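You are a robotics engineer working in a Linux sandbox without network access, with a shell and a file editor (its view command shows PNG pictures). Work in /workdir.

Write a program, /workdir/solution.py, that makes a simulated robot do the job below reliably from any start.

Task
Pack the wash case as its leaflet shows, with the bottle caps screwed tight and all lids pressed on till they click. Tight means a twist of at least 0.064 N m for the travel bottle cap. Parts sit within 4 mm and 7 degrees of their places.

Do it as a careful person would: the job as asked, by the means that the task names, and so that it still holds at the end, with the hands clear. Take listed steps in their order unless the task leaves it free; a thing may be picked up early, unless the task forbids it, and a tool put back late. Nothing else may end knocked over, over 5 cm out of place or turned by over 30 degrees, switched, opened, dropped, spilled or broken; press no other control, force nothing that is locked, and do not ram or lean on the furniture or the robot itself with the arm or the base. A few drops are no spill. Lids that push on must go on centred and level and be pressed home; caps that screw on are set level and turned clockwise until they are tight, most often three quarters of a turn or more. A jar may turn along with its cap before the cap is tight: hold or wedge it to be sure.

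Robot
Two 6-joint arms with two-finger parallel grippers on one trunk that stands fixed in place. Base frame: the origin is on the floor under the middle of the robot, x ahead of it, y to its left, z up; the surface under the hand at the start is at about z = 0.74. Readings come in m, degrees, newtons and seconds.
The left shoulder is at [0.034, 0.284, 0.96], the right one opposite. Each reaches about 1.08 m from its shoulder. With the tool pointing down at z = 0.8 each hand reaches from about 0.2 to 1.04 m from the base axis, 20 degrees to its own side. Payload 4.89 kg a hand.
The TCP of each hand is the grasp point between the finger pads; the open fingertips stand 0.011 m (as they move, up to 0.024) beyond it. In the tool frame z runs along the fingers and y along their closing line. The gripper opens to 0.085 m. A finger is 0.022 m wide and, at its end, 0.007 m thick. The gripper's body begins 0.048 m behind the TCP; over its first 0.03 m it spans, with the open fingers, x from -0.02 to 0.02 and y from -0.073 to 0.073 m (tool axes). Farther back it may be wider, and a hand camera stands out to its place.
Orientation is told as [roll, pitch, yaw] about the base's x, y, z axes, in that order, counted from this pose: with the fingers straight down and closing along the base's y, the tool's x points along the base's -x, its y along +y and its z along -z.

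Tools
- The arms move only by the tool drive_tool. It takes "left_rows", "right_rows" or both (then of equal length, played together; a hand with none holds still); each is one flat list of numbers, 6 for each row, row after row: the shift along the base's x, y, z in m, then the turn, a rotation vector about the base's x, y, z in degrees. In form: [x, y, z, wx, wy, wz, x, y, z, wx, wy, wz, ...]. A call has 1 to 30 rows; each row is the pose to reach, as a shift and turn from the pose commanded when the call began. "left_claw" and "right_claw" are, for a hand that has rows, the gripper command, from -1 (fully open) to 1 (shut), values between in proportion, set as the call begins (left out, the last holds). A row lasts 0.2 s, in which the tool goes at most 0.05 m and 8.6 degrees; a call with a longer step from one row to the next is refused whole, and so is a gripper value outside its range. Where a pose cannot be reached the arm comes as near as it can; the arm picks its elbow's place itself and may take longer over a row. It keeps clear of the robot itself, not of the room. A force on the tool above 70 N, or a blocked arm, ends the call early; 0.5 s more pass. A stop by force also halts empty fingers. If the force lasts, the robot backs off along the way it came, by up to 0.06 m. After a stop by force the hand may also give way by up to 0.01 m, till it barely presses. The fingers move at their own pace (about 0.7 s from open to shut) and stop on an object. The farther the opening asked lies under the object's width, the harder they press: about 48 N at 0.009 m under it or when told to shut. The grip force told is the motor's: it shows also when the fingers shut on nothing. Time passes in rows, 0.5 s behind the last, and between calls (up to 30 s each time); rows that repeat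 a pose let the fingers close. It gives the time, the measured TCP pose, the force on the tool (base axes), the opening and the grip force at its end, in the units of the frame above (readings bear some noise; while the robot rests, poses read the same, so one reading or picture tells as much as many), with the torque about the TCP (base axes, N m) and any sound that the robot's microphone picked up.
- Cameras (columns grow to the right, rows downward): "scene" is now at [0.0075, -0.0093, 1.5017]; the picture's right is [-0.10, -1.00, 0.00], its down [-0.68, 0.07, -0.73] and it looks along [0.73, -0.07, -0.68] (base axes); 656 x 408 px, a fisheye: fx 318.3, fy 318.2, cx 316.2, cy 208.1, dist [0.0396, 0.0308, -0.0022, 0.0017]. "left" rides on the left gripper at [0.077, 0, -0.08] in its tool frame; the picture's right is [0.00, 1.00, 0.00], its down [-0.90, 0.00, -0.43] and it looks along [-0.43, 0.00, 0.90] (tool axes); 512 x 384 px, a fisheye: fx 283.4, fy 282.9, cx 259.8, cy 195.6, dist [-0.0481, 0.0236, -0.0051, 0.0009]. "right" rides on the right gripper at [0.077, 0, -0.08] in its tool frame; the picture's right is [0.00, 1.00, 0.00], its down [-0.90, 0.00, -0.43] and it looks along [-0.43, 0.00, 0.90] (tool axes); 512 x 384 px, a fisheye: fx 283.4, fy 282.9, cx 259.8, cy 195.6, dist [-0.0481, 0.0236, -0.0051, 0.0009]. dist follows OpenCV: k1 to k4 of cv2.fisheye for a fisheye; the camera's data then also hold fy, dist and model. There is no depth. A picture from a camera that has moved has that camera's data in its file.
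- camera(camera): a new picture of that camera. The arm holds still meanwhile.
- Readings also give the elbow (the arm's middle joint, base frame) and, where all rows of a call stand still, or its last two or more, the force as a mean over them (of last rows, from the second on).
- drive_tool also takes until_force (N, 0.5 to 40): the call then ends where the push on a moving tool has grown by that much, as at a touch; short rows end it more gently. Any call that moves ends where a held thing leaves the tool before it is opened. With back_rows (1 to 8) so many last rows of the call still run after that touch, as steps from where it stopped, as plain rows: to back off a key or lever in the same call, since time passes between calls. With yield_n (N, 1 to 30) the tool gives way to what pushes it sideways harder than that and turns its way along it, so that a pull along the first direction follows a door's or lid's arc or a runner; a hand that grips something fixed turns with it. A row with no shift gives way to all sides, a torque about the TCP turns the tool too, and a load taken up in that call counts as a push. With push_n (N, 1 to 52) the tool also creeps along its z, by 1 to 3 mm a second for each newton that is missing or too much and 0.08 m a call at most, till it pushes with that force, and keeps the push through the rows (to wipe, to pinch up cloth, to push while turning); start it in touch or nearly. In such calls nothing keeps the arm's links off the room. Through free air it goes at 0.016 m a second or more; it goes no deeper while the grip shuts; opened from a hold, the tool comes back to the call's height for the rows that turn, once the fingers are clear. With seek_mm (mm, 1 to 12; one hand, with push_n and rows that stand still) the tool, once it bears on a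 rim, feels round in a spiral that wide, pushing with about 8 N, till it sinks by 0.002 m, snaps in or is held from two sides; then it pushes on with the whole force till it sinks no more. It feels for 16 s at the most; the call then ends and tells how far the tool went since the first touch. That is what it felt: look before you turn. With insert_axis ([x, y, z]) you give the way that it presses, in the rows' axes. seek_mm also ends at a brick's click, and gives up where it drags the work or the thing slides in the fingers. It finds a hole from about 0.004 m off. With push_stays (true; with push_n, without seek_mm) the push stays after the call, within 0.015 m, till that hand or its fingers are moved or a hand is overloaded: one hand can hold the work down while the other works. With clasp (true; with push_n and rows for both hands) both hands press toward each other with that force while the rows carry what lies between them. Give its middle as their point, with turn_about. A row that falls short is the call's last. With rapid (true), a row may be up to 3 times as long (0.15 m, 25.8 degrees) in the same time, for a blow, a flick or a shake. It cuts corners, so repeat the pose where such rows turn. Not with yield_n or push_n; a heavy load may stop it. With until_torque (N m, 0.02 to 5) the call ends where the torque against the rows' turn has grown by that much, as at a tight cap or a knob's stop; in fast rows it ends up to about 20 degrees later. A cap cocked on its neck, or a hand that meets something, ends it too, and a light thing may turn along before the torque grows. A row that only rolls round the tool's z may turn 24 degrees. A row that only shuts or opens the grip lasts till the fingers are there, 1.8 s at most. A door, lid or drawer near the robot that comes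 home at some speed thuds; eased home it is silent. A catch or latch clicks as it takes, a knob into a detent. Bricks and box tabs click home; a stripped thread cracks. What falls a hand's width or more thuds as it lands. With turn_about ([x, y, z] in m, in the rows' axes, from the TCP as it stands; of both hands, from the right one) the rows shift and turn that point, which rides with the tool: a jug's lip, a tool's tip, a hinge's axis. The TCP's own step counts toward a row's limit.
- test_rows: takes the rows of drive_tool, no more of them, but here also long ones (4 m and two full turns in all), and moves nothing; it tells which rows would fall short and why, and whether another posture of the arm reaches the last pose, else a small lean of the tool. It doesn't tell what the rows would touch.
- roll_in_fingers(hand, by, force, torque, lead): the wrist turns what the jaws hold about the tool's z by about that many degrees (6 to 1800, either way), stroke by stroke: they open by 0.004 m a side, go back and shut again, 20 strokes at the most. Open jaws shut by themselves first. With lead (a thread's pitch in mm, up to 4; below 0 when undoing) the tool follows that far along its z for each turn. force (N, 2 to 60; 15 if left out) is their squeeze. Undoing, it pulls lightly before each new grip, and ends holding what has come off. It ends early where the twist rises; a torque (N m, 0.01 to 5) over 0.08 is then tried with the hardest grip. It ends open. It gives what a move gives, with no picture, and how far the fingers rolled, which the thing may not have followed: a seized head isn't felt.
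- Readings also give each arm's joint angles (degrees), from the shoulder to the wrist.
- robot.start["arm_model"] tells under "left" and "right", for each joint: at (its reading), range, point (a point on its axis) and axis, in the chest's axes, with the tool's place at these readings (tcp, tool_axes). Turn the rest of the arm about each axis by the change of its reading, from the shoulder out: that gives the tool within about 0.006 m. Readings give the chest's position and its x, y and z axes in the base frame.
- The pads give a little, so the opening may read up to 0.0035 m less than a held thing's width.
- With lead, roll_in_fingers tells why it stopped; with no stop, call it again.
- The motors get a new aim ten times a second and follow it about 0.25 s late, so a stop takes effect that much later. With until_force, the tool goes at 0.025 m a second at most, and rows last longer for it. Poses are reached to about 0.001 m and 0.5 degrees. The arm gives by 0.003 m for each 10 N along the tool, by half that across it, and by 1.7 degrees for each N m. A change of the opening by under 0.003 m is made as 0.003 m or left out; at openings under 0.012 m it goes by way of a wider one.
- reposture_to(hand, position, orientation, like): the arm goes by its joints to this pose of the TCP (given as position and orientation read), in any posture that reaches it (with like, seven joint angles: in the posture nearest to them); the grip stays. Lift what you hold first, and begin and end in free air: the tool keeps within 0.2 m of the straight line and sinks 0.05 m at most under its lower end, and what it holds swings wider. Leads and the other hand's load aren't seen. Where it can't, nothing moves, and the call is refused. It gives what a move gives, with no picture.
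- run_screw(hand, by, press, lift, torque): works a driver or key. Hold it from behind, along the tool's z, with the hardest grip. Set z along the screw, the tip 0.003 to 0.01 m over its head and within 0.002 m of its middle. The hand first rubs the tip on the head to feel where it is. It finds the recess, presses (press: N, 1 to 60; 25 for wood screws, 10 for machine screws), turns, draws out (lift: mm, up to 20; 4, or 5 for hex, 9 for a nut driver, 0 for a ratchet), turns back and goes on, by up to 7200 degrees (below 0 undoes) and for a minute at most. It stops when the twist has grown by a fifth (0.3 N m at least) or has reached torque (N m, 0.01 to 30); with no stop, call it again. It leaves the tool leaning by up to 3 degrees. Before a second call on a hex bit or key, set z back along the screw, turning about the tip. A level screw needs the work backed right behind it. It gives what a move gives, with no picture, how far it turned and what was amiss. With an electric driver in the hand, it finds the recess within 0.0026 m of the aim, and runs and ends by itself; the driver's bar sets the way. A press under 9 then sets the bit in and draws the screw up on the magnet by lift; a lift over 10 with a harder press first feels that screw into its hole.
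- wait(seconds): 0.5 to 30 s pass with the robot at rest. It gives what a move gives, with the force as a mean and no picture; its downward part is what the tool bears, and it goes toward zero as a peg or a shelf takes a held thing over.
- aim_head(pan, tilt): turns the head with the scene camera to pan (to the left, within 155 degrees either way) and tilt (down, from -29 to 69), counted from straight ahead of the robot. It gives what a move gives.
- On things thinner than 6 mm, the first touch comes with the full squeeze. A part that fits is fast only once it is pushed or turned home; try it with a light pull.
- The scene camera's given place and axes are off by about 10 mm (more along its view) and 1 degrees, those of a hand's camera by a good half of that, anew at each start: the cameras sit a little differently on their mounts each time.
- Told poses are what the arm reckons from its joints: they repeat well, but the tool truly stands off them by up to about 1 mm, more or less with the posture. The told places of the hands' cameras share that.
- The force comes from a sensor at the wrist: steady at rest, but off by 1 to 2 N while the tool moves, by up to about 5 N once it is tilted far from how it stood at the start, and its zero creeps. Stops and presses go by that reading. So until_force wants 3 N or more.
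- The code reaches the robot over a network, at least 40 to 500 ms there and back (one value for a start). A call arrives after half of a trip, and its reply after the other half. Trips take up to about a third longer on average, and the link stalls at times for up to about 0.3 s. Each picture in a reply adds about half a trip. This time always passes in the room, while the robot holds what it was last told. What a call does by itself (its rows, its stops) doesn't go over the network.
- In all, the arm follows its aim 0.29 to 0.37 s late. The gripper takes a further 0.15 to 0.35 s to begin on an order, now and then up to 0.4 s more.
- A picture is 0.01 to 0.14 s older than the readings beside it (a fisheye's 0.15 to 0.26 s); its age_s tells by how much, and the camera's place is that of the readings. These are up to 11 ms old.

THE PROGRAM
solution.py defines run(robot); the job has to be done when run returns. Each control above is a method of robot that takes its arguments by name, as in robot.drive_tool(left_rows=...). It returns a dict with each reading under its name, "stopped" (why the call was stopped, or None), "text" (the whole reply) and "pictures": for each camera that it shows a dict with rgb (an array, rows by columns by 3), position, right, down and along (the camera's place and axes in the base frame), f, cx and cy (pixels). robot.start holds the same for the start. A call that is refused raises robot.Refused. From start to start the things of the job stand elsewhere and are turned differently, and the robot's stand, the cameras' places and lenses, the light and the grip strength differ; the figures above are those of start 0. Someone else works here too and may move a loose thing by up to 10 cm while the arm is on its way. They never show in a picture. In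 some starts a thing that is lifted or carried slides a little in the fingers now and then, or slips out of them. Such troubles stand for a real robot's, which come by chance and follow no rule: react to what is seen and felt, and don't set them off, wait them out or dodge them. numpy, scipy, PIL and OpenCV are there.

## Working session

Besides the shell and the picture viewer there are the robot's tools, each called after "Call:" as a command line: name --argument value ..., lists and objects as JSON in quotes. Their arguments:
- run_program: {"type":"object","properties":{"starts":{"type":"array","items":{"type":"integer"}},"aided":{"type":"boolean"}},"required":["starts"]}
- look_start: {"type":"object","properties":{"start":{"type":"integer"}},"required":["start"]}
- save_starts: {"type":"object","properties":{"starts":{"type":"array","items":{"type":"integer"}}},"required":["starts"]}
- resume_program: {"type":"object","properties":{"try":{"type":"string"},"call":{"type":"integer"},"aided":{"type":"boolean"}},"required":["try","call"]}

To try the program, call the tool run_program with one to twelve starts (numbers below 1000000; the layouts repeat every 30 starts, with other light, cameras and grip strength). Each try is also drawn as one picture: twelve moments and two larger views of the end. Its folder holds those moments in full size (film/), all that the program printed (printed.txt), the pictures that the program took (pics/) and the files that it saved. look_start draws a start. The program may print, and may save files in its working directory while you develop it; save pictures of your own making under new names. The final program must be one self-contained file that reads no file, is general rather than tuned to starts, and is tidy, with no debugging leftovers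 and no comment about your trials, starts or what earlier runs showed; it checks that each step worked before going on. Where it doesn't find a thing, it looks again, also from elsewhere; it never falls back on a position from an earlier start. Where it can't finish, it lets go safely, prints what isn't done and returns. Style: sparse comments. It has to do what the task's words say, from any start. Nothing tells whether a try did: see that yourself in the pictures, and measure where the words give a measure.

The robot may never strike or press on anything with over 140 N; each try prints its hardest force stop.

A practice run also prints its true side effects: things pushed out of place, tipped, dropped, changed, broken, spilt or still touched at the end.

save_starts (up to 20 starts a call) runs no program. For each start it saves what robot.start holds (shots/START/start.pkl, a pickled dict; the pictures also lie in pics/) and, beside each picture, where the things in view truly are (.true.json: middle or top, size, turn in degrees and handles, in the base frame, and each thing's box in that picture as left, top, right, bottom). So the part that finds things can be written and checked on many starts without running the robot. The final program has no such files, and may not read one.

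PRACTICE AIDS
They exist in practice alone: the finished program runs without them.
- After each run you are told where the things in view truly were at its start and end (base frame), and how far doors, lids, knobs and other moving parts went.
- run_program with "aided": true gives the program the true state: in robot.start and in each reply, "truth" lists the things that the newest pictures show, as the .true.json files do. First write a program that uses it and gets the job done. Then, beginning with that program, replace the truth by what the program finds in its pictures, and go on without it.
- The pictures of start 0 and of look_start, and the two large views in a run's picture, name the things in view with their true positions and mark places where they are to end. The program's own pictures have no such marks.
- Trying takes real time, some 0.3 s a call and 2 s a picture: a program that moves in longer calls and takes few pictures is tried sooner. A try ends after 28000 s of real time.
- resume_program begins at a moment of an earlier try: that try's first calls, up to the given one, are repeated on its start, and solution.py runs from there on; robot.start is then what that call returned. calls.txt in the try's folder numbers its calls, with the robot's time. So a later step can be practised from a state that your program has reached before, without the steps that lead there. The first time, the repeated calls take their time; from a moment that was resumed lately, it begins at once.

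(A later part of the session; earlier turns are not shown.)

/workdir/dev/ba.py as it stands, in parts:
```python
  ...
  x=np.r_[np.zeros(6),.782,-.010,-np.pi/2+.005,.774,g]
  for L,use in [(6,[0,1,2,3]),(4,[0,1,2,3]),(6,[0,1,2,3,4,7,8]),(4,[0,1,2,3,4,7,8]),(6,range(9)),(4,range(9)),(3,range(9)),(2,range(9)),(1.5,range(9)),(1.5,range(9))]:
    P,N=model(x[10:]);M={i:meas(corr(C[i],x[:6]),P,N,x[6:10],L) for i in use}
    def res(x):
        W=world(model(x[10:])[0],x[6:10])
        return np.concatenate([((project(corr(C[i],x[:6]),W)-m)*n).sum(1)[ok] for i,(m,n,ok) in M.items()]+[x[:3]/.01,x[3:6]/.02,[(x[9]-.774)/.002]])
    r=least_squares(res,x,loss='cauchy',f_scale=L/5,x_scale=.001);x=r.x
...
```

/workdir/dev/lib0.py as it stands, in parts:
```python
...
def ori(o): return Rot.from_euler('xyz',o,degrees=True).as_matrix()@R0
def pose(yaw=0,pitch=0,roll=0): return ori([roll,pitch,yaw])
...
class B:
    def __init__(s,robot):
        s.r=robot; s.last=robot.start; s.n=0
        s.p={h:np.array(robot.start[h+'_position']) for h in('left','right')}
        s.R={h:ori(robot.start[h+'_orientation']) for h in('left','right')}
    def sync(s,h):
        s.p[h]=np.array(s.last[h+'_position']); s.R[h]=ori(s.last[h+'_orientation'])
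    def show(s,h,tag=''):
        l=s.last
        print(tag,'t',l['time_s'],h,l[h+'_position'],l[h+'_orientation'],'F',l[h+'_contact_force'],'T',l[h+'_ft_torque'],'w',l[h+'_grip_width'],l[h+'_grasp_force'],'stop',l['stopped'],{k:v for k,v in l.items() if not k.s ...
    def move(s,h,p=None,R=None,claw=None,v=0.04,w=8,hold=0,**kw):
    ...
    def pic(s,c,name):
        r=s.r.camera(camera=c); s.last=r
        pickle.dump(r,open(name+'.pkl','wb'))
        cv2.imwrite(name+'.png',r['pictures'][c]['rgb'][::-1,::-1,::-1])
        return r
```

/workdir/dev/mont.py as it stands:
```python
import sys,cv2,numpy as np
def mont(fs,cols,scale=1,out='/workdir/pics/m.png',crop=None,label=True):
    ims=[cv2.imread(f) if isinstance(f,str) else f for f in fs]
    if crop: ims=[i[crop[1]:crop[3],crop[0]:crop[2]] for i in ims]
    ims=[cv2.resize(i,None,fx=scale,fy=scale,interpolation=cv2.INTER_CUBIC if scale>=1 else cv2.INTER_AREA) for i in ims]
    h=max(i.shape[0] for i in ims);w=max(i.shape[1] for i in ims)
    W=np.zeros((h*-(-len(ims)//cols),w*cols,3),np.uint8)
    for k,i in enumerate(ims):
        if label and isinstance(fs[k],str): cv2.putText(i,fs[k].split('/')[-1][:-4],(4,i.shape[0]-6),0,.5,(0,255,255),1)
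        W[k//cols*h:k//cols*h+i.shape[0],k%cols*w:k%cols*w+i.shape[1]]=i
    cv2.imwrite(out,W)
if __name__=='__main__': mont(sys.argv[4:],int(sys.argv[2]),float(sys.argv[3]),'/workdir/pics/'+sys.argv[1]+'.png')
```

View /workdir/pics/m.png

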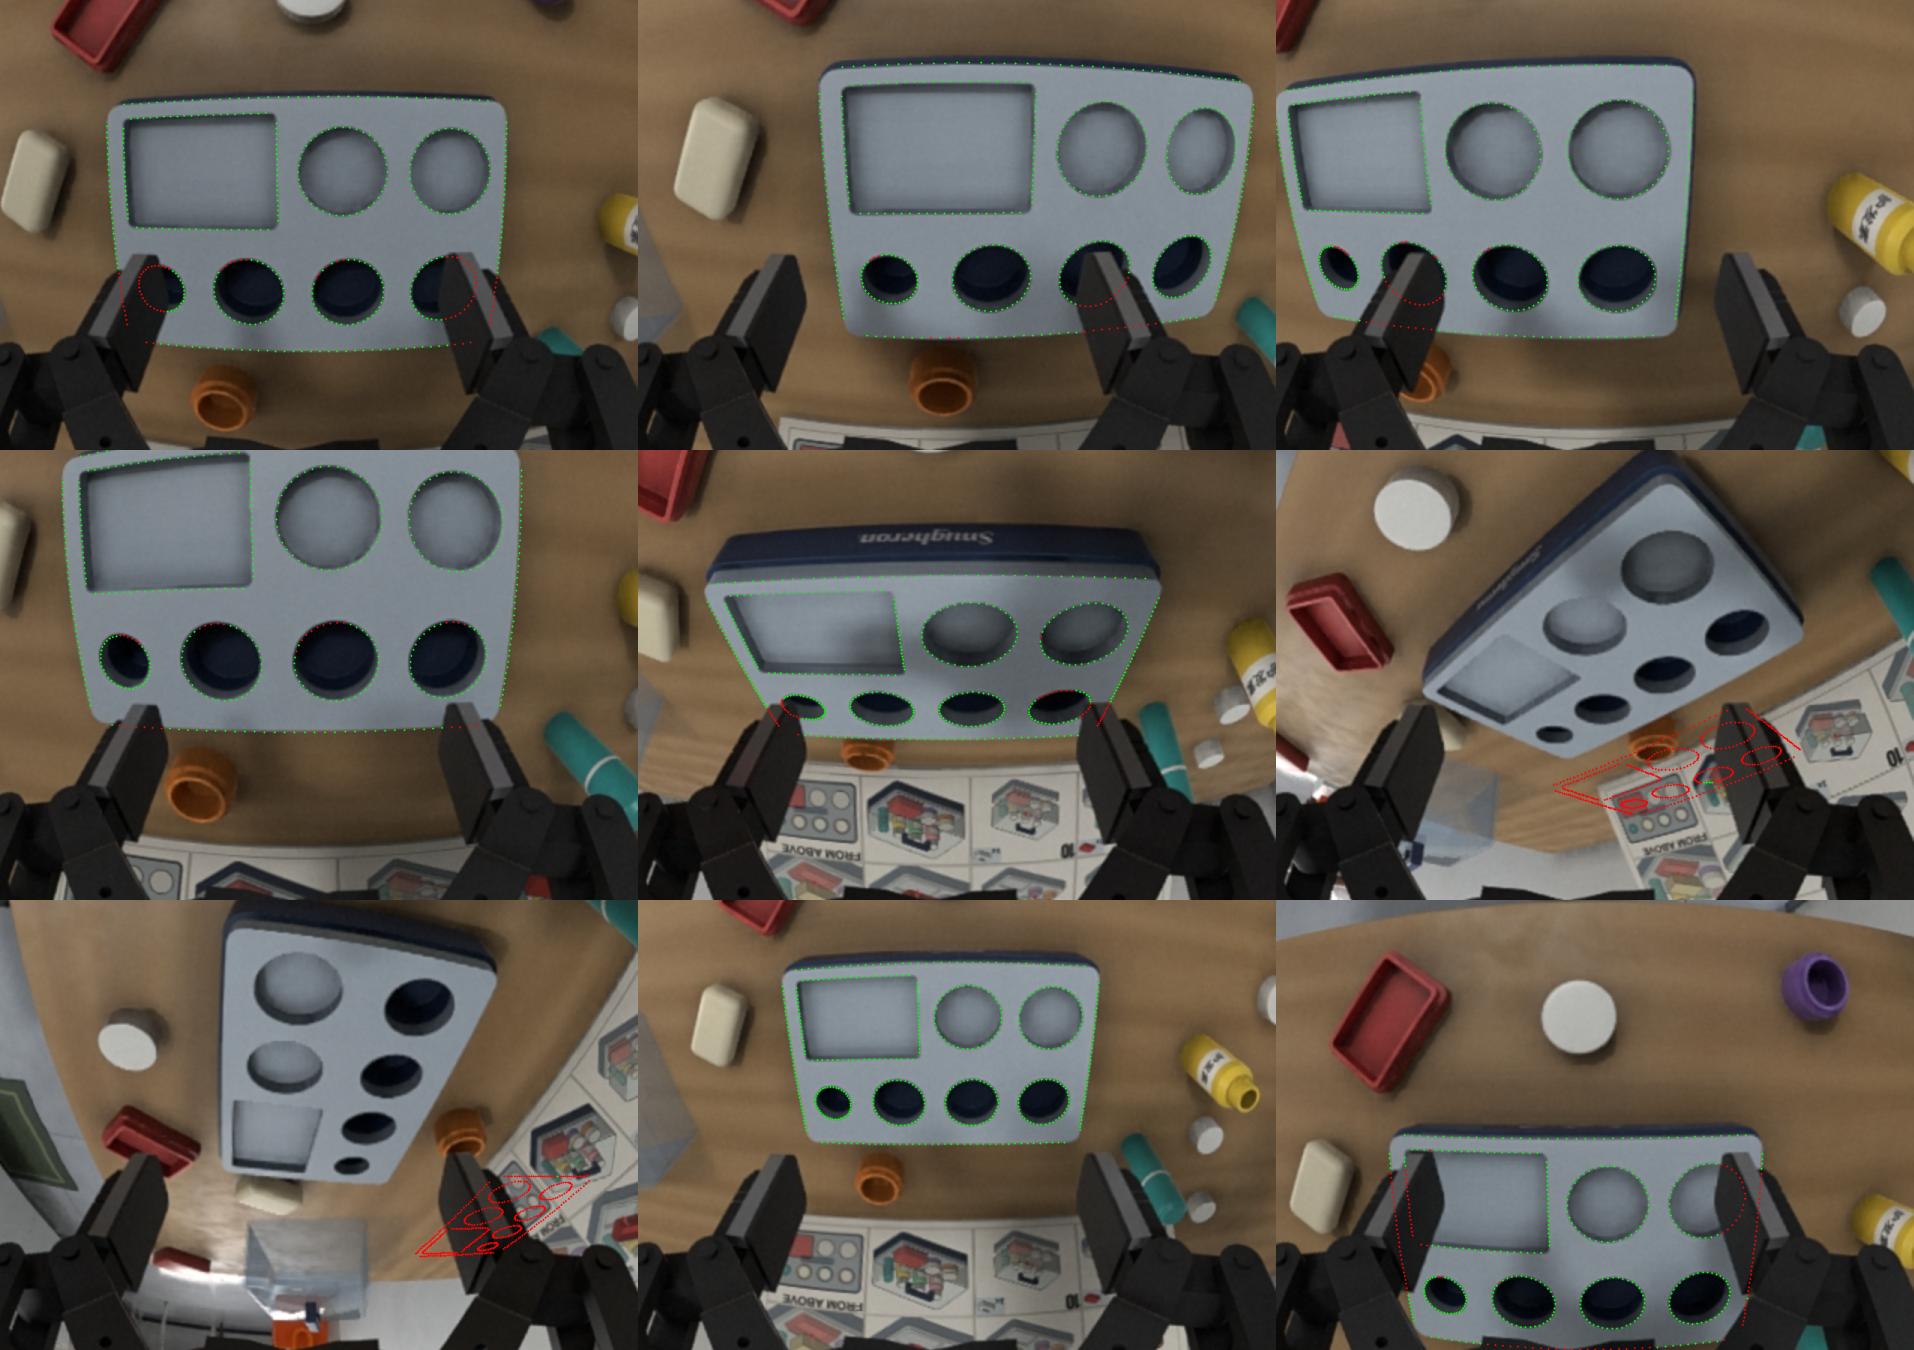

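```bash
cd /workdir/dev; sed -i 's|+\[x\[:3\]/.01,x\[3:6\]/.02,\[(x\[9\]-.774)/.002\]\])|+[np.tile(x[:3]/.1,20),np.tile(x[3:6]/.2,20),[(x[9]-.774)/.002]]+([np.tile(x[:1]/.01,50)] if len(use)<9 else []))|; s|(6,range(9)),|(10,range(9)),(6,range(9)),(6,range(9)),|' ba.py; python3 ba.py
```

```text
6 1871 0.28897192473889644 [-0.     -0.0009 -0.0113 -0.0049 -0.0043  0.0107  0.7817 -0.0114 -1.5771  0.7771]
4 1906 0.2484290095699689 [-0.     -0.0008 -0.0117 -0.0045 -0.0041  0.0099  0.7817 -0.0113 -1.5762  0.7773]
6 3040 0.3205469937898376 [-0.0008 -0.0005 -0.0063 -0.0157 -0.0064  0.0124  0.7854 -0.0127 -1.5796  0.7732]
4 3171 0.297934134204725 [-0.0007 -0.0004 -0.0063 -0.0154 -0.0073  0.0128  0.7853 -0.0129 -1.5803  0.7732]
10 3302 0.3623510832661673 [ 0.0054 -0.0021 -0.006  -0.0141 -0.0063  0.0123  0.7836 -0.0065 -1.5785  0.7722]
6 3822 0.31655183258541386 [ 0.0055 -0.0019 -0.0061 -0.0131 -0.0061  0.0126  0.7835 -0.0063 -1.5795  0.7723]
6 3821 0.3171829730178181 [ 0.0056 -0.0019 -0.0061 -0.0131 -0.0062  0.0126  0.7835 -0.0063 -1.5795  0.7723]
4 3943 0.3127377430369429 [ 0.0058 -0.0017 -0.0061 -0.0124 -0.007   0.0133  0.7835 -0.0063 -1.5805  0.7724]
3 3985 0.30242828278320566 [ 0.0059 -0.0015 -0.0061 -0.0115 -0.0075  0.0143  0.7834 -0.0064 -1.5816  0.7724]
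2 4023 0.2966051134671733 [ 0.006  -0.0012 -0.0062 -0.0104 -0.008   0.0155  0.7834 -0.0064 -1.5829  0.7725]
1.5 4034 0.28766498451098693 [ 0.0061 -0.0011 -0.0062 -0.01   -0.0084  0.0162  0.7834 -0.0064 -1.5836  0.7725]
1.5 4031 0.2888788706497417 [ 0.0062 -0.0011 -0.0062 -0.01   -0.0085  0.0163  0.7834 -0.0064 -1.5837  0.7725]
[-74.2915 -22.1335  30.1566  32.23    18.7247  79.5116  32.3972  13.7719 -74.2654 -19.142  -31.1545  21.8468  54.1091 -31.1557  41.0111  28.9996 105.2774  67.7685] -90.74202197607292
0 394 0.24353792218119552
1 450 0.8707859553352788
2 443 0.42826935621636586
3 445 0.33770912806052494
4 434 0.24409035354110986
5 466 0.2844472697922503
6 444 0.21802298315617985
7 480 0.4136060231642341
8 354 0.24308912219133172
```

```bash
cd /workdir; cat >> dev/lib0.py <<'E'
    def grip(s,h,w,hold=4):
        return s.move(h,claw=float(np.clip(1-2*w/.085,-1,1)),hold=hold)
    def truth(s,*names,cam='scene'):
        r=s.r.camera(camera=cam)
        for t in r['truth']:
            if any(n in t['name'] for n in names): print('   ',{k:v for k,v in t.items() if k not in('size','box')})
        return r['truth']
    def extra(s):
        print('   TEXT',[l for l in s.last['text'].split('\n') if not l.startswith(('left_','right_','chest','head','time'))])
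def casept(x,y,c=(.7845,-.006,-90.3)):
    a=np.radians(c[2]);return np.array([c[0]+np.cos(a)*x-np.sin(a)*y,c[1]+np.sin(a)*x+np.cos(a)*y])
E
cat > dev/e3.py <<'E'
def run(robot):
    b=B(robot);h='left'
    b.move('right',[0.5,-0.45,1.05],pose())
    R=pose(-90)
    b.move(h,[.791,.211,.93],R,claw=-.4);b.show(h)
    b.pic(h,'a0')
    b.move(h,[.791,.211,.808],v=.02);b.show(h)
    b.grip(h,.032);b.show(h,'grip');b.extra()
    b.move(h,[.791,.211,.88],v=.02);b.show(h)
    b.pic(h,'a1');b.truth('conditioner',cam=h)
    x,y=casept(.030,.0323)
    b.move(h,[x,y,.88]);b.move(h,[x,y,.848],v=.02,hold=2);b.show(h)
    b.pic(h,'a2');b.truth('conditioner','wash case',cam=h)
    b.move(h,[x,y,.805],v=.004,until_force=5);b.show(h,'down');b.extra()
    b.pic(h,'a3');b.truth('conditioner','wash case',cam=h)
    b.move(h,hold=3,push_n=12,seek_mm=4);b.show(h,'seek');b.extra()
    b.pic(h,'a4');b.truth('conditioner','wash case',cam=h)
    b.grip(h,.05);b.show(h,'open')
    b.move(h,[x,y,.90]);b.pic(h,'a5');b.truth('conditioner','wash case',cam=h)
    b.move(h,[.87,.24,.90],pose(0));b.show(h)
    b.move(h,[.87,.24,.767],v=.02);b.show(h)
    b.grip(h,.024);b.show(h,'grip');b.extra()
    b.move(h,[.87,.24,.90],v=.02);b.pic(h,'a6');b.truth('cap',cam=h)
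    b.move(h,[x,y,.90],pose(-90));b.move(h,[x,y,.865],hold=2);b.show(h)
    b.pic(h,'a7');b.truth('cap','conditioner',cam=h)
    b.move(h,[x,y,.83],v=.003,until_force=4);b.show(h,'down');b.extra()
    b.pic(h,'a8');b.truth('cap','conditioner',cam=h)
E
cat dev/lib0.py dev/e3.py > solution.py
```

```text
(no output)
```

Call:
run_program --starts '[0]' --aided true

```text
start 0: the program ran to its end; ended at 57 s after 35 calls; force stops 0; side effects: case shampoo cap is still touched; picture: runs/006_start0/film.png
truly, at the start (base frame, m): wash case middle [0.785, -0.006, 0.757], turned -90.0 degrees; shampoo bottle middle [0.778, 0.37, 0.781], turned 18.0 degrees; shower gel bottle middle [0.663, 0.305, 0.781], turned 177.0 degrees; conditioner bottle middle [0.791, 0.211, 0.781], turned -25.0 degrees; day cream pot middle [0.904, -0.062, 0.754], turned 149.0 degrees; night cream pot middle [0.629, 0.149, 0.754], turned 4.0 degrees; toothbrush tube middle [0.881, 0.166, 0.789], turned 10.0 degrees; travel soap dish middle [0.648, -0.125, 0.749], turned -36.0 degrees; guest soap middle [0.759, -0.184, 0.752], turned -28.0 degrees; travel bottle cap middle [0.87, 0.24, 0.75], turned 54.0 degrees; travel bottle cap middle [0.677, 0.41, 0.75], turned -146.0 degrees; travel bottle cap middle [0.966, 0.27, 0.75], turned -97.0 degrees; cream pot lid middle [0.651, -0.002, 0.748], turned 0.0 degrees; cream pot lid middle [0.735, 0.291, 0.748], turned -94.0 degrees; soap dish lid middle [0.641, -0.458, 0.751], turned 145.0 degrees; wash case lid middle [0.831, -0.367, 0.797], turned 104.0 degrees
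truly, at the end (base frame, m): wash case middle [0.788, -0.004, 0.757], turned -94.0 degrees; shampoo bottle middle [0.778, 0.37, 0.781], turned 18.0 degrees; shower gel bottle middle [0.663, 0.305, 0.781], turned 177.0 degrees; conditioner bottle middle [0.818, -0.036, 0.789], turned -27.0 degrees; day cream pot middle [0.904, -0.062, 0.754], turned 149.0 degrees; night cream pot middle [0.629, 0.149, 0.754], turned 4.0 degrees; toothbrush tube middle [0.881, 0.166, 0.789], turned 10.0 degrees; travel soap dish middle [0.648, -0.125, 0.749], turned -36.0 degrees; guest soap middle [0.759, -0.184, 0.752], turned -28.0 degrees; travel bottle cap middle [0.817, -0.036, 0.841], turned -37.0 degrees; travel bottle cap middle [0.677, 0.41, 0.75], turned -146.0 degrees; travel bottle cap middle [0.966, 0.27, 0.75], turned -97.0 degrees; cream pot lid middle [0.651, -0.002, 0.748], turned 0.0 degrees; cream pot lid middle [0.735, 0.291, 0.748], turned -94.0 degrees; soap dish lid middle [0.641, -0.458, 0.751], turned 145.0 degrees; wash case lid middle [0.831, -0.367, 0.797], turned 104.0 degrees
01, -0.01] w 0.0496 0.0 stop None {}
 t 46.1 left [0.8699, 0.2403, 0.7625] [0.0, 0.1, 0.7] F [0.1, 0.2, 1.4] T [-0.05, 0.0, 0.0] w 0.0496 0.0 stop None {}
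grip t 48.4 left [0.8702, 0.2404, 0.7636] [0.0, 0.0, 0.7] F [0.1, 0.0, 3.2] T [0.06, 0.01, 0.0] w 0.0297 24.0 stop None {}
   TEXT ["left joints allow a turn about the tool's z of: [170.0, -170.0]"]
    {'name': 'travel bottle cap', 'centre': [0.87, 0.241, 0.882], 'yaw': 53.0, 'tilt': 0, 'foot_top_z': [0.872, 0.892]}
    {'name': 'travel bottle cap', 'centre': [0.677, 0.41, 0.75], 'yaw': -146.0, 'tilt': 0, 'foot_top_z': [0.74, 0.76]}
    {'name': 'travel bottle cap', 'centre': [0.966, 0.27, 0.75], 'yaw': -97.0, 'tilt': 0, 'foot_top_z': [0.74, 0.76]}
 t 55.0 left [0.8158, -0.036, 0.8602] [-0.2, 0.1, -89.5] F [-0.2, -0.2, -0.3] T [-0.01, -0.03, -0.02] w 0.0297 24.3 stop None {}
    {'name': 'conditioner bottle', 'centre': [0.818, -0.036, 0.789], 'yaw': -26.0, 'tilt': 0, 'foot_top_z': [0.748, 0.831]}
    {'name': 'travel bottle cap', 'centre': [0.817, -0.035, 0.847], 'yaw': -37.0, 'tilt': 0, 'foot_top_z': [0.837, 0.857]}
    {'name': 'travel bottle cap', 'centre': [0.677, 0.41, 0.75], 'yaw': -146.0, 'tilt': 0, 'foot_top_z': [0.74, 0.76]}
    {'name': 'travel bottle cap', 'centre': [0.966, 0.27, 0.75], 'yaw': -97.0, 'tilt': 0, 'foot_top_z': [0.74, 0.76]}
down t 56.8 left [0.8161, -0.0364, 0.8543] [-0.1, 0.1, -89.5] F [-0.3, -0.6, 1.5] T [0.05, -0.09, -0.02] w 0.0297 24.2 stop stopped in row 5 (left hand): the force on the tool changed by as much as was asked; the commanded pose now lies on the row's line, as far along as the tool got {'stopped in row 5 (left hand)': "the force on the tool changed by as much as was asked; the commanded pose now lies on the row's line, as far along as the tool got"}
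   TEXT ["left joints allow a turn about the tool's z of: [100.0, -240.0]", "stopped in row 5 (left hand): the force on the tool changed by as much as was asked; the commanded pose now lies on the row's line, as far along as the tool got"]
    {'name': 'conditioner bottle', 'centre': [0.818, -0.036, 0.789], 'yaw': -27.0, 'tilt': 0, 'foot_top_z': [0.748, 0.831]}
    {'name': 'travel bottle cap', 'centre': [0.817, -0.036, 0.841], 'yaw': -37.0, 'tilt': 0, 'foot_top_z': [0.831, 0.851]}
    {'name': 'travel bottle cap', 'centre': [0.677, 0.41, 0.75], 'yaw': -146.0, 'tilt': 0, 'foot_top_z': [0.74, 0.76]}
    {'name': 'travel bottle cap', 'centre': [0.966, 0.27, 0.75], 'yaw': -97.0, 'tilt': 0, 'foot_top_z': [0.74, 0.76]}
```

```bash
cd /workdir/runs/006_start0; cut -c1-330 printed.txt | head -24; python3 /workdir/dev/mont.py m 3 1 a?.png; cat calls.txt | tail -22 | tr '\n' ';'
```

```text
 t 4.9 left [0.7906, 0.2109, 0.9297] [0.1, 0.2, -90.3] F [-0.2, 0.2, 0.1] T [-0.04, -0.03, 0.0] w 0.0591 0.1 stop None {}
 t 7.1 left [0.7908, 0.211, 0.808] [0.1, 0.2, -90.1] F [-0.1, -0.2, 0.2] T [0.01, -0.02, -0.01] w 0.0591 0.1 stop None {}
grip t 9.2 left [0.7909, 0.211, 0.8079] [0.1, 0.1, -90.1] F [-0.2, -0.3, 0.0] T [0.04, -0.03, -0.02] w 0.0361 18.1 stop None {}
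   TEXT ["left joints allow a turn about the tool's z of: [90.0, -260.0]"]
 t 10.6 left [0.7907, 0.2109, 0.8796] [0.1, 0.1, -90.1] F [-0.1, 0.2, -0.6] T [-0.05, -0.04, -0.01] w 0.0361 17.7 stop None {}
    {'name': 'conditioner bottle', 'centre': [0.791, 0.211, 0.853], 'yaw': -25.0, 'tilt': 0, 'foot_top_z': [0.812, 0.895]}
 t 16.1 left [0.8165, -0.0362, 0.848] [0.0, -0.1, -90.1] F [-0.3, -0.1, 0.0] T [0.01, -0.05, 0.0] w 0.0361 18.6 stop None {}
    {'name': 'wash case', 'centre': [0.785, -0.006, 0.757], 'yaw': -90.0, 'tilt': 0, 'foot_top_z': [0.74, 0.774]}
    {'name': 'conditioner bottle', 'centre': [0.817, -0.036, 0.822], 'yaw': -25.0, 'tilt': 0, 'foot_top_z': [0.78, 0.863]}
    {'name': 'wash case lid', 'centre': [0.831, -0.367, 0.797], 'yaw': 104.0, 'tilt': 0, 'foot_top_z': [0.74, 0.854]}
down t 19.0 left [0.8166, -0.0363, 0.8159] [0.0, -0.1, -90.1] F [0.1, -0.1, 0.8] T [0.02, 0.0, 0.02] w 0.0361 17.5 stop stopped in row 10 (left hand): the force on the tool changed by as much as was asked; the commanded pose now lies on the row's line, as far along as the tool got {'stopped in row 10 (left hand)': "the force on 
   TEXT ["left joints allow a turn about the tool's z of: [100.0, -240.0]", "stopped in row 10 (left hand): the force on the tool changed by as much as was asked; the commanded pose now lies on the row's line, as far along as the tool got"]
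    {'name': 'wash case', 'centre': [0.785, -0.006, 0.757], 'yaw': -90.0, 'tilt': 0, 'foot_top_z': [0.74, 0.774]}
    {'name': 'conditioner bottle', 'centre': [0.817, -0.036, 0.79], 'yaw': -25.0, 'tilt': 0, 'foot_top_z': [0.748, 0.831]}
    {'name': 'wash case lid', 'centre': [0.831, -0.367, 0.797], 'yaw': 104.0, 'tilt': 0, 'foot_top_z': [0.74, 0.854]}
seek t 36.5 left [0.8169, -0.0367, 0.8138] [0.2, -0.2, -90.7] F [0.7, 0.6, 8.7] T [-0.01, 0.05, -0.03] w 0.0361 18.1 stop None {'the left tool went since the first touch': [0.0003, -0.0002, -0.0022]}
   TEXT ["left joints allow a turn about the tool's z of: [100.0, -240.0]", 'the left tool went since the first touch: [0.0003, -0.0002, -0.0022]']
    {'name': 'wash case', 'centre': [0.788, -0.004, 0.757], 'yaw': -94.0, 'tilt': 0, 'foot_top_z': [0.74, 0.774]}
    {'name': 'conditioner bottle', 'centre': [0.818, -0.036, 0.79], 'yaw': -27.0, 'tilt': 0, 'foot_top_z': [0.748, 0.831]}
    {'name': 'wash case lid', 'centre': [0.831, -0.367, 0.797], 'yaw': 104.0, 'tilt': 0, 'foot_top_z': [0.74, 0.854]}
open t 39.2 left [0.8169, -0.0367, 0.8139] [0.1, -0.2, -90.7] F [0.0, 0.2, 0.0] T [-0.03, -0.02, -0.02] w 0.0496 0.1 stop None {}
    {'name': 'wash case', 'centre': [0.788, -0.004, 0.757], 'yaw': -94.0, 'tilt': 0, 'foot_top_z': [0.74, 0.774]}
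    {'name': 'conditioner bottle', 'centre': [0.818, -0.036, 0.789], 'yaw': -26.0, 'tilt': 0, 'foot_top_z': [0.748, 0.831]}
    {'name': 'wash case lid', 'centre': [0.831, -0.367, 0.797], 'yaw': 104.0, 'tilt': 0, 'foot_top_z': [0.74, 0.854]}
14 19.1 s camera;15 19.2 s camera;16 36.5 s drive_tool;17 36.6 s camera;18 36.7 s camera;19 39.2 s drive_tool;20 40.5 s drive_tool;21 40.6 s camera;22 40.7 s camera;23 44.0 s drive_tool;24 46.1 s drive_tool;25 48.4 s drive_tool;26 50.5 s drive_tool;27 50.5 s camera;28 50.6 s camera;29 53.8 s drive_tool;30 55.0 s drive_tool;31 55.1 s camera;32 55.2 s camera;33 56.8 s drive_tool;34 56.9 s camera;35 57.0 s camera;
```

View /workdir/pics/m.png

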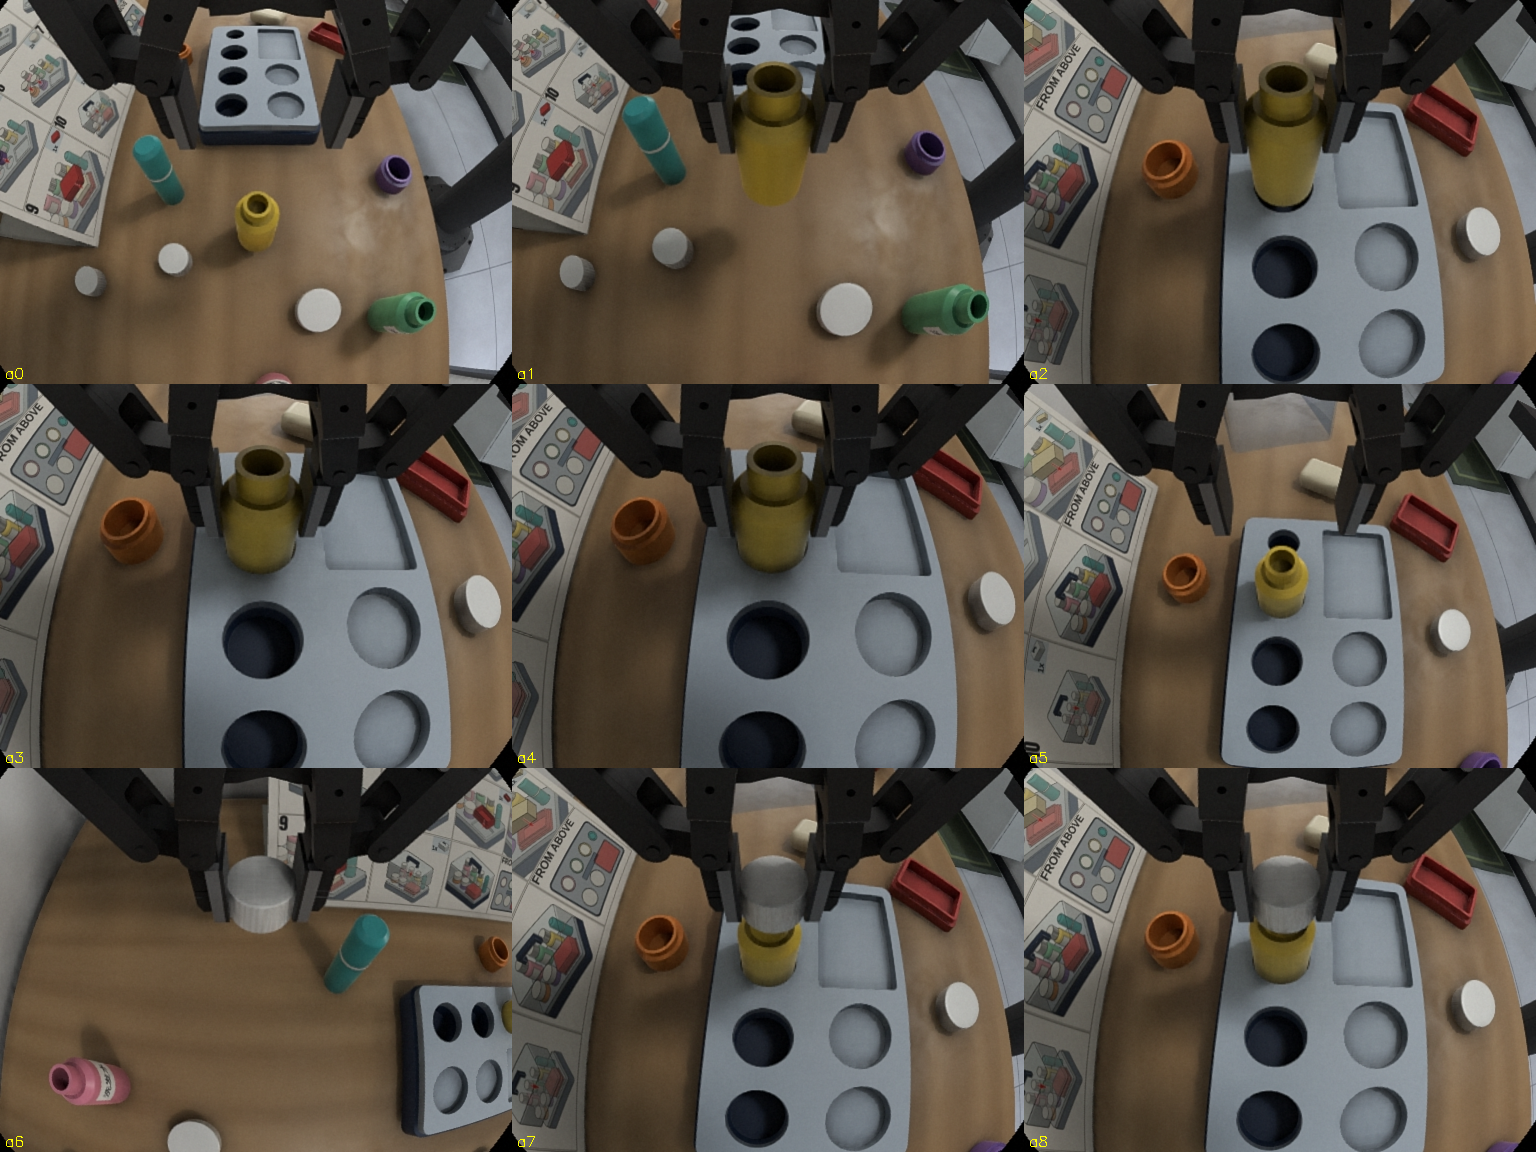

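```bash
cd /workdir; python3 - <<'E'
s=open('dev/lib0.py').read()
s=s.replace("""'stop',l['stopped'],{k:v for k,v in l.items() if not k.startswith(('left','right','chest','head')) and k not in('text','pictures','truth','taken','time_s','stopped','arm_model')})""","""[x[:130] for x in l['text'].split('\\n') if not x.startswith(('left_','right_','chest','head','time','left joints','right joints'))])""")
s=s.replace("""            if any(n in t['name'] for n in names): print('   ',{k:v for k,v in t.items() if k not in('size','box')})""","""            if any(n in t['name'] for n in names) and (near is None or np.hypot(*np.subtract(t['centre'][:2],near))<.06): print('     ',*[v for k,v in t.items() if k not in('size','box')])""").replace("*names,cam='scene'","*names,cam='scene',near=None")
s=s.replace("s.r=robot; s.last=robot.start; s.n=0","s.r=robot; s.last=robot.start if 'left_position' in robot.start else robot.wait(seconds=.5); s.n=0").replace("robot.start[h+","s.last[h+")
s=s.replace("r=s.r.camera(camera=c); s.last=r","r=s.r.camera(camera=c)")
open('dev/lib0.py','w').write(s)
E
cat > dev/e4.py <<'E'
def run(robot):
    b=B(robot);h='left'
    T=lambda:b.truth('cap','conditioner','wash case',cam=h,near=(.81,-.03))
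    b.move(h,b.p[h]+[0.001,0,.003],hold=2);b.show(h);T()
    b.move(h,b.p[h]-[0,0,.02],v=.002,until_force=4);b.show(h,'down');T()
    b.pic(h,'a0')
    for i in range(3):
        b.move(h,R=Rot.from_euler('z',-30,degrees=True).as_matrix()@b.R[h],push_n=5,w=6);b.show(h,'turn');T()
    b.pic(h,'a1')
    for i in range(3):
        b.last=robot.roll_in_fingers(hand=h,by=120,force=20,lead=2.5);b.show(h,'roll');T()
    b.pic(h,'a2')
E
cat dev/lib0.py dev/e4.py > solution.py
```

```text
(no output)
```

Call:
resume_program --try "runs/006_start0" --call 33 --aided true

```text
start 0: the program ran to its end; ended at 121 s after 19 calls; force stops 0; side effects: none; picture: runs/007_start0/film.png
truly, at the start (base frame, m): wash case middle [0.785, -0.006, 0.757], turned -90.0 degrees; shampoo bottle middle [0.778, 0.37, 0.781], turned 18.0 degrees; shower gel bottle middle [0.663, 0.305, 0.781], turned 177.0 degrees; conditioner bottle middle [0.791, 0.211, 0.781], turned -25.0 degrees; day cream pot middle [0.904, -0.062, 0.754], turned 149.0 degrees; night cream pot middle [0.629, 0.149, 0.754], turned 4.0 degrees; toothbrush tube middle [0.881, 0.166, 0.789], turned 10.0 degrees; travel soap dish middle [0.648, -0.125, 0.749], turned -36.0 degrees; guest soap middle [0.759, -0.184, 0.752], turned -28.0 degrees; travel bottle cap middle [0.87, 0.24, 0.75], turned 54.0 degrees; travel bottle cap middle [0.677, 0.41, 0.75], turned -146.0 degrees; travel bottle cap middle [0.966, 0.27, 0.75], turned -97.0 degrees; cream pot lid middle [0.651, -0.002, 0.748], turned 0.0 degrees; cream pot lid middle [0.735, 0.291, 0.748], turned -94.0 degrees; soap dish lid middle [0.641, -0.458, 0.751], turned 145.0 degrees; wash case lid middle [0.831, -0.367, 0.797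], turned 104.0 degrees
truly, at the end (base frame, m): wash case middle [0.789, -0.003, 0.757], turned -94.0 degrees; shampoo bottle middle [0.778, 0.37, 0.781], turned 18.0 degrees; shower gel bottle middle [0.663, 0.305, 0.781], turned 177.0 degrees; conditioner bottle middle [0.818, -0.036, 0.789], turned -1.0 degrees; day cream pot middle [0.904, -0.062, 0.754], turned 149.0 degrees; night cream pot middle [0.629, 0.149, 0.754], turned 4.0 degrees; toothbrush tube middle [0.881, 0.166, 0.789], turned 10.0 degrees; travel soap dish middle [0.648, -0.125, 0.749], turned -36.0 degrees; guest soap middle [0.759, -0.184, 0.752], turned -28.0 degrees; travel bottle cap middle [0.818, -0.036, 0.832], turned -128.0 degrees; travel bottle cap middle [0.677, 0.41, 0.75], turned -146.0 degrees; travel bottle cap middle [0.966, 0.27, 0.75], turned -97.0 degrees; cream pot lid middle [0.651, -0.002, 0.748], turned 0.0 degrees; cream pot lid middle [0.735, 0.291, 0.748], turned -94.0 degrees; soap dish lid middle [0.641, -0.458, 0.751], turned 145.0 degrees; wash case lid middle [0.831, -0.367, 0.797], turned 104.0 degrees
4]
down t 59.7 left [0.8174, -0.0358, 0.8545] [-0.1, 0.1, -89.5] F [-0.2, -0.3, 1.2] T [0.03, -0.04, -0.02] w 0.0297 23.8 ["stopped in row 5 (left hand): the force on the tool changed by as much as was asked; the commanded pose now lies on the row's line"]
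      wash case [0.788, -0.004, 0.757] -94.0 0 [0.74, 0.774]
      conditioner bottle [0.817, -0.036, 0.789] -27.0 0 [0.748, 0.831]
      travel bottle cap [0.818, -0.035, 0.841] -37.0 0 [0.831, 0.851]
turn t 61.6 left [0.8172, -0.0361, 0.8548] [0.1, 0.2, -119.1] F [1.3, -0.3, 5.7] T [-0.07, -0.05, -0.01] w 0.0297 24.5 []
      wash case [0.788, -0.004, 0.757] -94.0 0 [0.74, 0.774]
      conditioner bottle [0.816, -0.037, 0.79] -27.0 2 [0.747, 0.832]
      travel bottle cap [0.818, -0.035, 0.841] -67.0 0 [0.831, 0.851]
turn t 63.5 left [0.8175, -0.036, 0.855] [0.0, 0.4, -149.3] F [1.8, -1.1, 5.5] T [-0.04, 0.02, 0.01] w 0.0297 24.1 []
      wash case [0.788, -0.004, 0.757] -94.0 0 [0.74, 0.774]
      conditioner bottle [0.816, -0.036, 0.79] -29.0 3 [0.748, 0.833]
      travel bottle cap [0.818, -0.035, 0.842] -97.0 0 [0.832, 0.852]
turn t 65.3 left [0.8175, -0.0364, 0.8555] [0.1, 0.4, -179.0] F [0.5, -1.6, 5.7] T [-0.06, 0.06, 0.01] w 0.0297 24.4 []
      wash case [0.788, -0.004, 0.757] -94.0 0 [0.74, 0.774]
      conditioner bottle [0.816, -0.034, 0.791] -38.0 5 [0.747, 0.834]
      travel bottle cap [0.819, -0.036, 0.842] -126.0 0 [0.832, 0.852]
roll t 89.0 left [0.817, -0.0365, 0.8556] [0.5, 0.1, -119.7] F [0.2, -0.9, -0.1] T [0.12, 0.04, -0.03] w 0.0445 0.0 ['fingers rolled: 120.0', 'strokes: 3']
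      wash case [0.788, -0.002, 0.757] -94.0 0 [0.74, 0.774]
      conditioner bottle [0.819, -0.034, 0.789] -137.0 0 [0.748, 0.831]
      travel bottle cap [0.819, -0.034, 0.833] 111.0 0 [0.823, 0.843]
roll t 105.0 left [0.818, -0.036, 0.8556] [0.2, 0.1, -120.0] F [0.1, -0.6, -0.3] T [0.06, 0.0, -0.02] w 0.0445 0.2 ['fingers rolled: 120.0', 'strokes: 2']
      wash case [0.789, -0.003, 0.757] -94.0 0 [0.74, 0.774]
      conditioner bottle [0.819, -0.036, 0.789] 117.0 0 [0.748, 0.831]
      travel bottle cap [0.819, -0.036, 0.832] -8.0 0 [0.822, 0.842]
roll t 121.0 left [0.8176, -0.0355, 0.8554] [0.4, 0.0, -120.2] F [-0.1, -0.9, -0.1] T [0.1, -0.02, -0.02] w 0.0445 0.2 ['fingers rolled: 120.0', 'strokes: 2']
      wash case [0.789, -0.003, 0.757] -94.0 0 [0.74, 0.774]
      conditioner bottle [0.818, -0.036, 0.789] -1.0 0 [0.748, 0.831]
      travel bottle cap [0.818, -0.036, 0.832] -128.0 0 [0.822, 0.842]
```

```bash
cd /workdir; cat runs/007_start0/calls.txt | tail -22 | tr '\n' ';'; cat > dev/e5.py <<'E'
def Rz(a): return Rot.from_euler('z',a,degrees=True).as_matrix()
def run(robot):
    b=B(robot);h='left'
    T=lambda:b.truth('cap','conditioner','wash case',cam=h,near=(.81,-.03))
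    T()
    for F in (10,20,20):
        b.sync(h)
        b.move(h,[.8185,-.036,.8475],pose(90),claw=0,hold=2);b.show(h)
        b.grip(h,.022);b.show(h,'grip')
        b.move(h,hold=4,push_n=F);b.show(h,'push');T()
        for i in range(4):
            b.move(h,R=Rz(-60)@b.R[h],push_n=F,w=8,until_torque=.2);b.show(h,'turn');T()
        b.pic(h,'a%d'%F)
        b.grip(h,.042);b.show(h,'open');T()
E
cat dev/lib0.py dev/e5.py > solution.py
```

```text
31 55.1 s camera;32 55.2 s camera;33 56.8 s drive_tool;34 58.0 s drive_tool;35 58.1 s camera;36 59.7 s drive_tool;37 59.8 s camera;38 59.9 s camera;39 61.6 s drive_tool;40 61.6 s camera;41 63.5 s drive_tool;42 63.6 s camera;43 65.3 s drive_tool;44 65.4 s camera;45 65.5 s camera;46 89.0 s roll_in_fingers;47 89.0 s camera;48 105.0 s roll_in_fingers;49 105.0 s camera;50 121.0 s roll_in_fingers;51 121.1 s camera;52 121.2 s camera;
```

Call:
resume_program --try "runs/007_start0" --call 45 --aided true

```text
start 0: the program ran to its end; ended at 101 s after 46 calls; force stops 0; side effects: none; picture: runs/008_start0/film.png
truly, at the start (base frame, m): wash case middle [0.785, -0.006, 0.757], turned -90.0 degrees; shampoo bottle middle [0.778, 0.37, 0.781], turned 18.0 degrees; shower gel bottle middle [0.663, 0.305, 0.781], turned 177.0 degrees; conditioner bottle middle [0.791, 0.211, 0.781], turned -25.0 degrees; day cream pot middle [0.904, -0.062, 0.754], turned 149.0 degrees; night cream pot middle [0.629, 0.149, 0.754], turned 4.0 degrees; toothbrush tube middle [0.881, 0.166, 0.789], turned 10.0 degrees; travel soap dish middle [0.648, -0.125, 0.749], turned -36.0 degrees; guest soap middle [0.759, -0.184, 0.752], turned -28.0 degrees; travel bottle cap middle [0.87, 0.24, 0.75], turned 54.0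 degrees; travel bottle cap middle [0.677, 0.41, 0.75], turned -146.0 degrees; travel bottle cap middle [0.966, 0.27, 0.75], turned -97.0 degrees; cream pot lid middle [0.651, -0.002, 0.748], turned 0.0 degrees; cream pot lid middle [0.735, 0.291, 0.748], turned -94.0 degrees; soap dish lid middle [0.641, -0.458, 0.751], turned 145.0 degrees; wash case lid middle [0.831, -0.367, 0.797], turned 104.0 degrees
truly, at the end (base frame, m): wash case middle [0.788, -0.004, 0.757], turned -94.0 degrees; shampoo bottle middle [0.778, 0.37, 0.781], turned 18.0 degrees; shower gel bottle middle [0.663, 0.305, 0.781], turned 177.0 degrees; conditioner bottle middle [0.818, -0.037, 0.789], turned -48.0 degrees; day cream pot middle [0.904, -0.062, 0.754], turned 149.0 degrees; night cream pot middle [0.629, 0.149, 0.754], turned 4.0 degrees; toothbrush tube middle [0.881, 0.166, 0.789], turned 10.0 degrees; travel soap dish middle [0.648, -0.125, 0.749], turned -36.0 degrees; guest soap middle [0.759, -0.184, 0.752], turned -28.0 degrees; travel bottle cap middle [0.822, -0.039, 0.835], turned -138.0 degrees; travel bottle cap middle [0.677, 0.41, 0.75], turned -146.0 degrees; travel bottle cap middle [0.966, 0.27, 0.75], turned -97.0 degrees; cream pot lid middle [0.651, -0.002, 0.748], turned 0.0 degrees; cream pot lid middle [0.735, 0.291, 0.748], turned -94.0 degrees; soap dish lid middle [0.641, -0.458, 0.751], turned 145.0 degrees; wash case lid middle [0.831, -0.367, 0.797], turned 104.0 degrees
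[-0.08, 0.12, -0.03] w 0.03 34.2 []
push t 94.1 left [0.8201, -0.0374, 0.8478] [-0.9, 1.2, 162.4] F [-0.3, 0.8, 18.9] T [0.12, 0.09, -0.02] w 0.03 33.5 []
      wash case [0.788, -0.004, 0.757] -94.0 0 [0.74, 0.774]
      conditioner bottle [0.819, -0.036, 0.789] -47.0 1 [0.747, 0.831]
      travel bottle cap [0.824, -0.038, 0.834] -137.0 29 [0.816, 0.853]
turn t 95.1 left [0.82, -0.0378, 0.8478] [-1.2, 1.2, 161.9] F [-0.4, 2.9, 18.7] T [0.11, 0.05, -0.02] w 0.03 34.4 ['left hand out of reach, approached as far as the arm can: row 1 (row 1: joint 6 at its end (1 is at the shoulder); short by 0.0 m ']
      wash case [0.788, -0.004, 0.757] -94.0 0 [0.74, 0.774]
      conditioner bottle [0.819, -0.037, 0.789] -48.0 1 [0.747, 0.831]
      travel bottle cap [0.824, -0.038, 0.834] -138.0 29 [0.816, 0.853]
turn t 96.1 left [0.8199, -0.0378, 0.8478] [-1.1, 1.2, 161.9] F [-0.3, 2.6, 18.9] T [0.15, 0.08, -0.02] w 0.03 33.8 ['left hand out of reach, approached as far as the arm can: row 1 (row 1: joint 6 at its end (1 is at the shoulder); short by 0.0 m ']
      wash case [0.788, -0.004, 0.757] -94.0 0 [0.74, 0.774]
      conditioner bottle [0.819, -0.037, 0.789] -48.0 1 [0.747, 0.831]
      travel bottle cap [0.824, -0.038, 0.834] -138.0 29 [0.816, 0.853]
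turn t 97.1 left [0.8199, -0.0378, 0.8478] [-1.1, 1.2, 161.9] F [-0.6, 2.6, 18.6] T [0.14, 0.05, -0.01] w 0.03 34.1 ['left hand out of reach, approached as far as the arm can: row 1 (row 1: joint 6 at its end (1 is at the shoulder); short by 0.0 m ']
      wash case [0.788, -0.004, 0.757] -94.0 0 [0.74, 0.774]
      conditioner bottle [0.819, -0.037, 0.789] -48.0 1 [0.747, 0.831]
      travel bottle cap [0.824, -0.038, 0.834] -138.0 29 [0.816, 0.853]
turn t 98.2 left [0.8199, -0.0378, 0.8478] [-1.1, 1.2, 161.9] F [-0.5, 2.5, 18.6] T [0.15, 0.05, -0.02] w 0.03 34.0 ['left hand out of reach, approached as far as the arm can: row 1 (row 1: joint 6 at its end (1 is at the shoulder); short by 0.0 m ']
      wash case [0.788, -0.004, 0.757] -94.0 0 [0.74, 0.774]
      conditioner bottle [0.819, -0.037, 0.789] -48.0 1 [0.747, 0.831]
      travel bottle cap [0.824, -0.038, 0.834] -138.0 29 [0.816, 0.853]
open t 100.9 left [0.8197, -0.0378, 0.8473] [-1.2, 1.2, 161.9] F [0.4, 0.2, 0.2] T [-0.06, 0.04, -0.01] w 0.042 0.1 []
      wash case [0.788, -0.004, 0.757] -94.0 0 [0.74, 0.774]
      conditioner bottle [0.818, -0.037, 0.789] -48.0 0 [0.748, 0.831]
      travel bottle cap [0.822, -0.039, 0.835] -138.0 28 [0.816, 0.853]
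```

```bash
cd /workdir/dev; cat > kin.py <<'E'
import numpy as np
from scipy.spatial.transform import Rotation as Rot
UP=np.array([0.,0,1])
def unit(v): return v/np.maximum(np.linalg.norm(v,axis=-1,keepdims=True),1e-12)
def dot(a,b): return (a*b).sum(-1)
def ik(side,p,z):
    base=np.array([.06,.42*side,.96])
    w=p-.2422*z;v=w-base
    az=np.arctan2(v[...,1],v[...,0])+side*np.arcsin(np.minimum(.134/np.hypot(v[...,0],v[...,1]),1))
    d=np.stack([np.cos(az),np.sin(az),0*az],-1);n=np.cross(UP,d)
    a5=unit(np.cross(z,n))
    u=v-.1*a5;r,h=dot(u,d),u[...,2];L=np.hypot(r,h)
    elbow=np.arccos(np.clip((L*L-.425**2-.392**2)/(2*.425*.392),-1,1))
    q2=np.arctan2(r,h)-np.arctan2(.392*np.sin(elbow),.425+.392*np.cos(elbow))
    return dict(az=az,q2=q2,elbow=elbow,L=L,a5=a5,q4=q2+elbow+np.arctan2(a5[...,2],dot(a5,d)),q5=np.arccos(-side*dot(z,n)))
def psi(k,R):
    x,z=R[...,0],R[...,2]
    return np.arctan2(dot(np.cross(-k['a5'],x),-z),dot(-k['a5'],x))
if __name__=='__main__':
    import pickle
    np.set_printoptions(precision=1,suppress=True)
    R0=np.diag([-1.,1,-1]);ori=lambda o:Rot.from_euler('xyz',o,degrees=True).as_matrix()@R0
    T=[(1,[0.7798, 0.0297, 0.9809],[0.1, -44.9, -0.1],[23.9, 37.3, 0.0, 85.7, 165.3, 106.6, 17.4])]
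    for s in (0,1,24):
        d=pickle.load(open(f'../shots/{s}/start.pkl','rb'))
        for h,side in(('left',1),('right',-1)):T.append((side,d[h+'_position'],d[h+'_orientation'],d[h+'_joint angles']))
    for side,p,o,q in T:
        R=ori(o);k=ik(side,np.array(p),R[:,2])
        print(np.degrees([-side*k['az'],k['q2'],0,k['elbow'],k['q4'],k['q5'],side*psi(k,R)]),q)
    print({s:pickle.load(open(f'../shots/{s}/start.pkl','rb'))['chest position'] for s in range(0,30,4)})
E
python3 kin.py; cd ..; cat > dev/e6.py <<'E'
def Rz(a): return Rot.from_euler('z',a,degrees=True).as_matrix()
def run(robot):
    b=B(robot);h='left'
    T=lambda:b.truth('cap','conditioner','wash case',cam=h,near=(.81,-.03))
    b.grip(h,.044);T()
    for F in (10,20,20):
        b.sync(h)
        b.move(h,[.819,-.035,.86],pose(-20));b.move(h,[.819,-.035,.8475],pose(120),hold=2);b.show(h)
        b.grip(h,.022);b.show(h,'grip')
        b.move(h,hold=4,push_n=F);b.show(h,'push');T()
        for i in range(4):
            b.move(h,R=Rz(-60)@b.R[h],push_n=F,w=8,until_torque=.2);b.show(h,'turn');T()
        b.pic(h,'a%d'%F)
        b.grip(h,.042);b.show(h,'open');T()
    b.sync(h)
    b.move(h,[.8,0,.95],pose(0));b.move(h,[.6,0.1,1.0],pose(90))
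    for k,w in enumerate((.085,.042,0)):
        b.grip(h,w)
        b.move('right',[.6,-.07,1.10],pose(90,-65),hold=2);b.pic('right','g%d'%k);print(b.last['left_position'],b.last['left_orientation'],b.last['left_grip_width'])
    b.grip(h,.042);b.move(h,[.6,0.1,1.0],pose(0),hold=2);b.pic('right','g3');print(b.last['left_position'],b.last['left_orientation'],b.last['left_grip_width'])
E
cat dev/lib0.py dev/e6.py > solution.py
```

```text
[ 24.   37.2   0.   85.7 165.3 106.7  17.4] [23.9, 37.3, 0.0, 85.7, 165.3, 106.6, 17.4]
[ 10.8   3.2   0.  103.2 106.3  90.   10.8] [10.8, 3.1, 0.0, 103.3, 106.4, 90.0, 10.8]
[  5.8   7.5   0.  105.5 113.   90.    5.8] [5.9, 7.5, 0.0, 105.5, 113.1, 90.0, 5.8]
[ -5.8  17.3   0.   93.1 110.4  90.   -5.8] [-5.8, 17.3, 0.0, 93.1, 110.4, 90.0, -5.8]
[ 16.2  10.2   0.  100.7 110.9  89.9  16.2] [16.2, 10.2, 0.0, 100.6, 110.9, 89.9, 16.2]
[ 28.3  27.6   0.   75.7 103.3  90.   28.3] [28.3, 27.7, 0.0, 75.7, 103.4, 90.0, 28.3]
[-33.2 -24.9   0.  131.7 106.7  90.1 -33.3] [-33.2, -25.0, 0.0, 131.7, 106.7, 90.0, -33.3]
{0: [0.0001, -0.0001, 0.9601], 4: [0.0, 0.0001, 0.9601], 8: [0.0, 0.0, 0.9602], 12: [0.0, -0.0001, 0.9599], 16: [0.0, 0.0, 0.96], 20: [-0.0, -0.0001, 0.96], 24: [-0.0, 0.0001, 0.96], 28: [0.0, -0.0001, 0.96]}
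```

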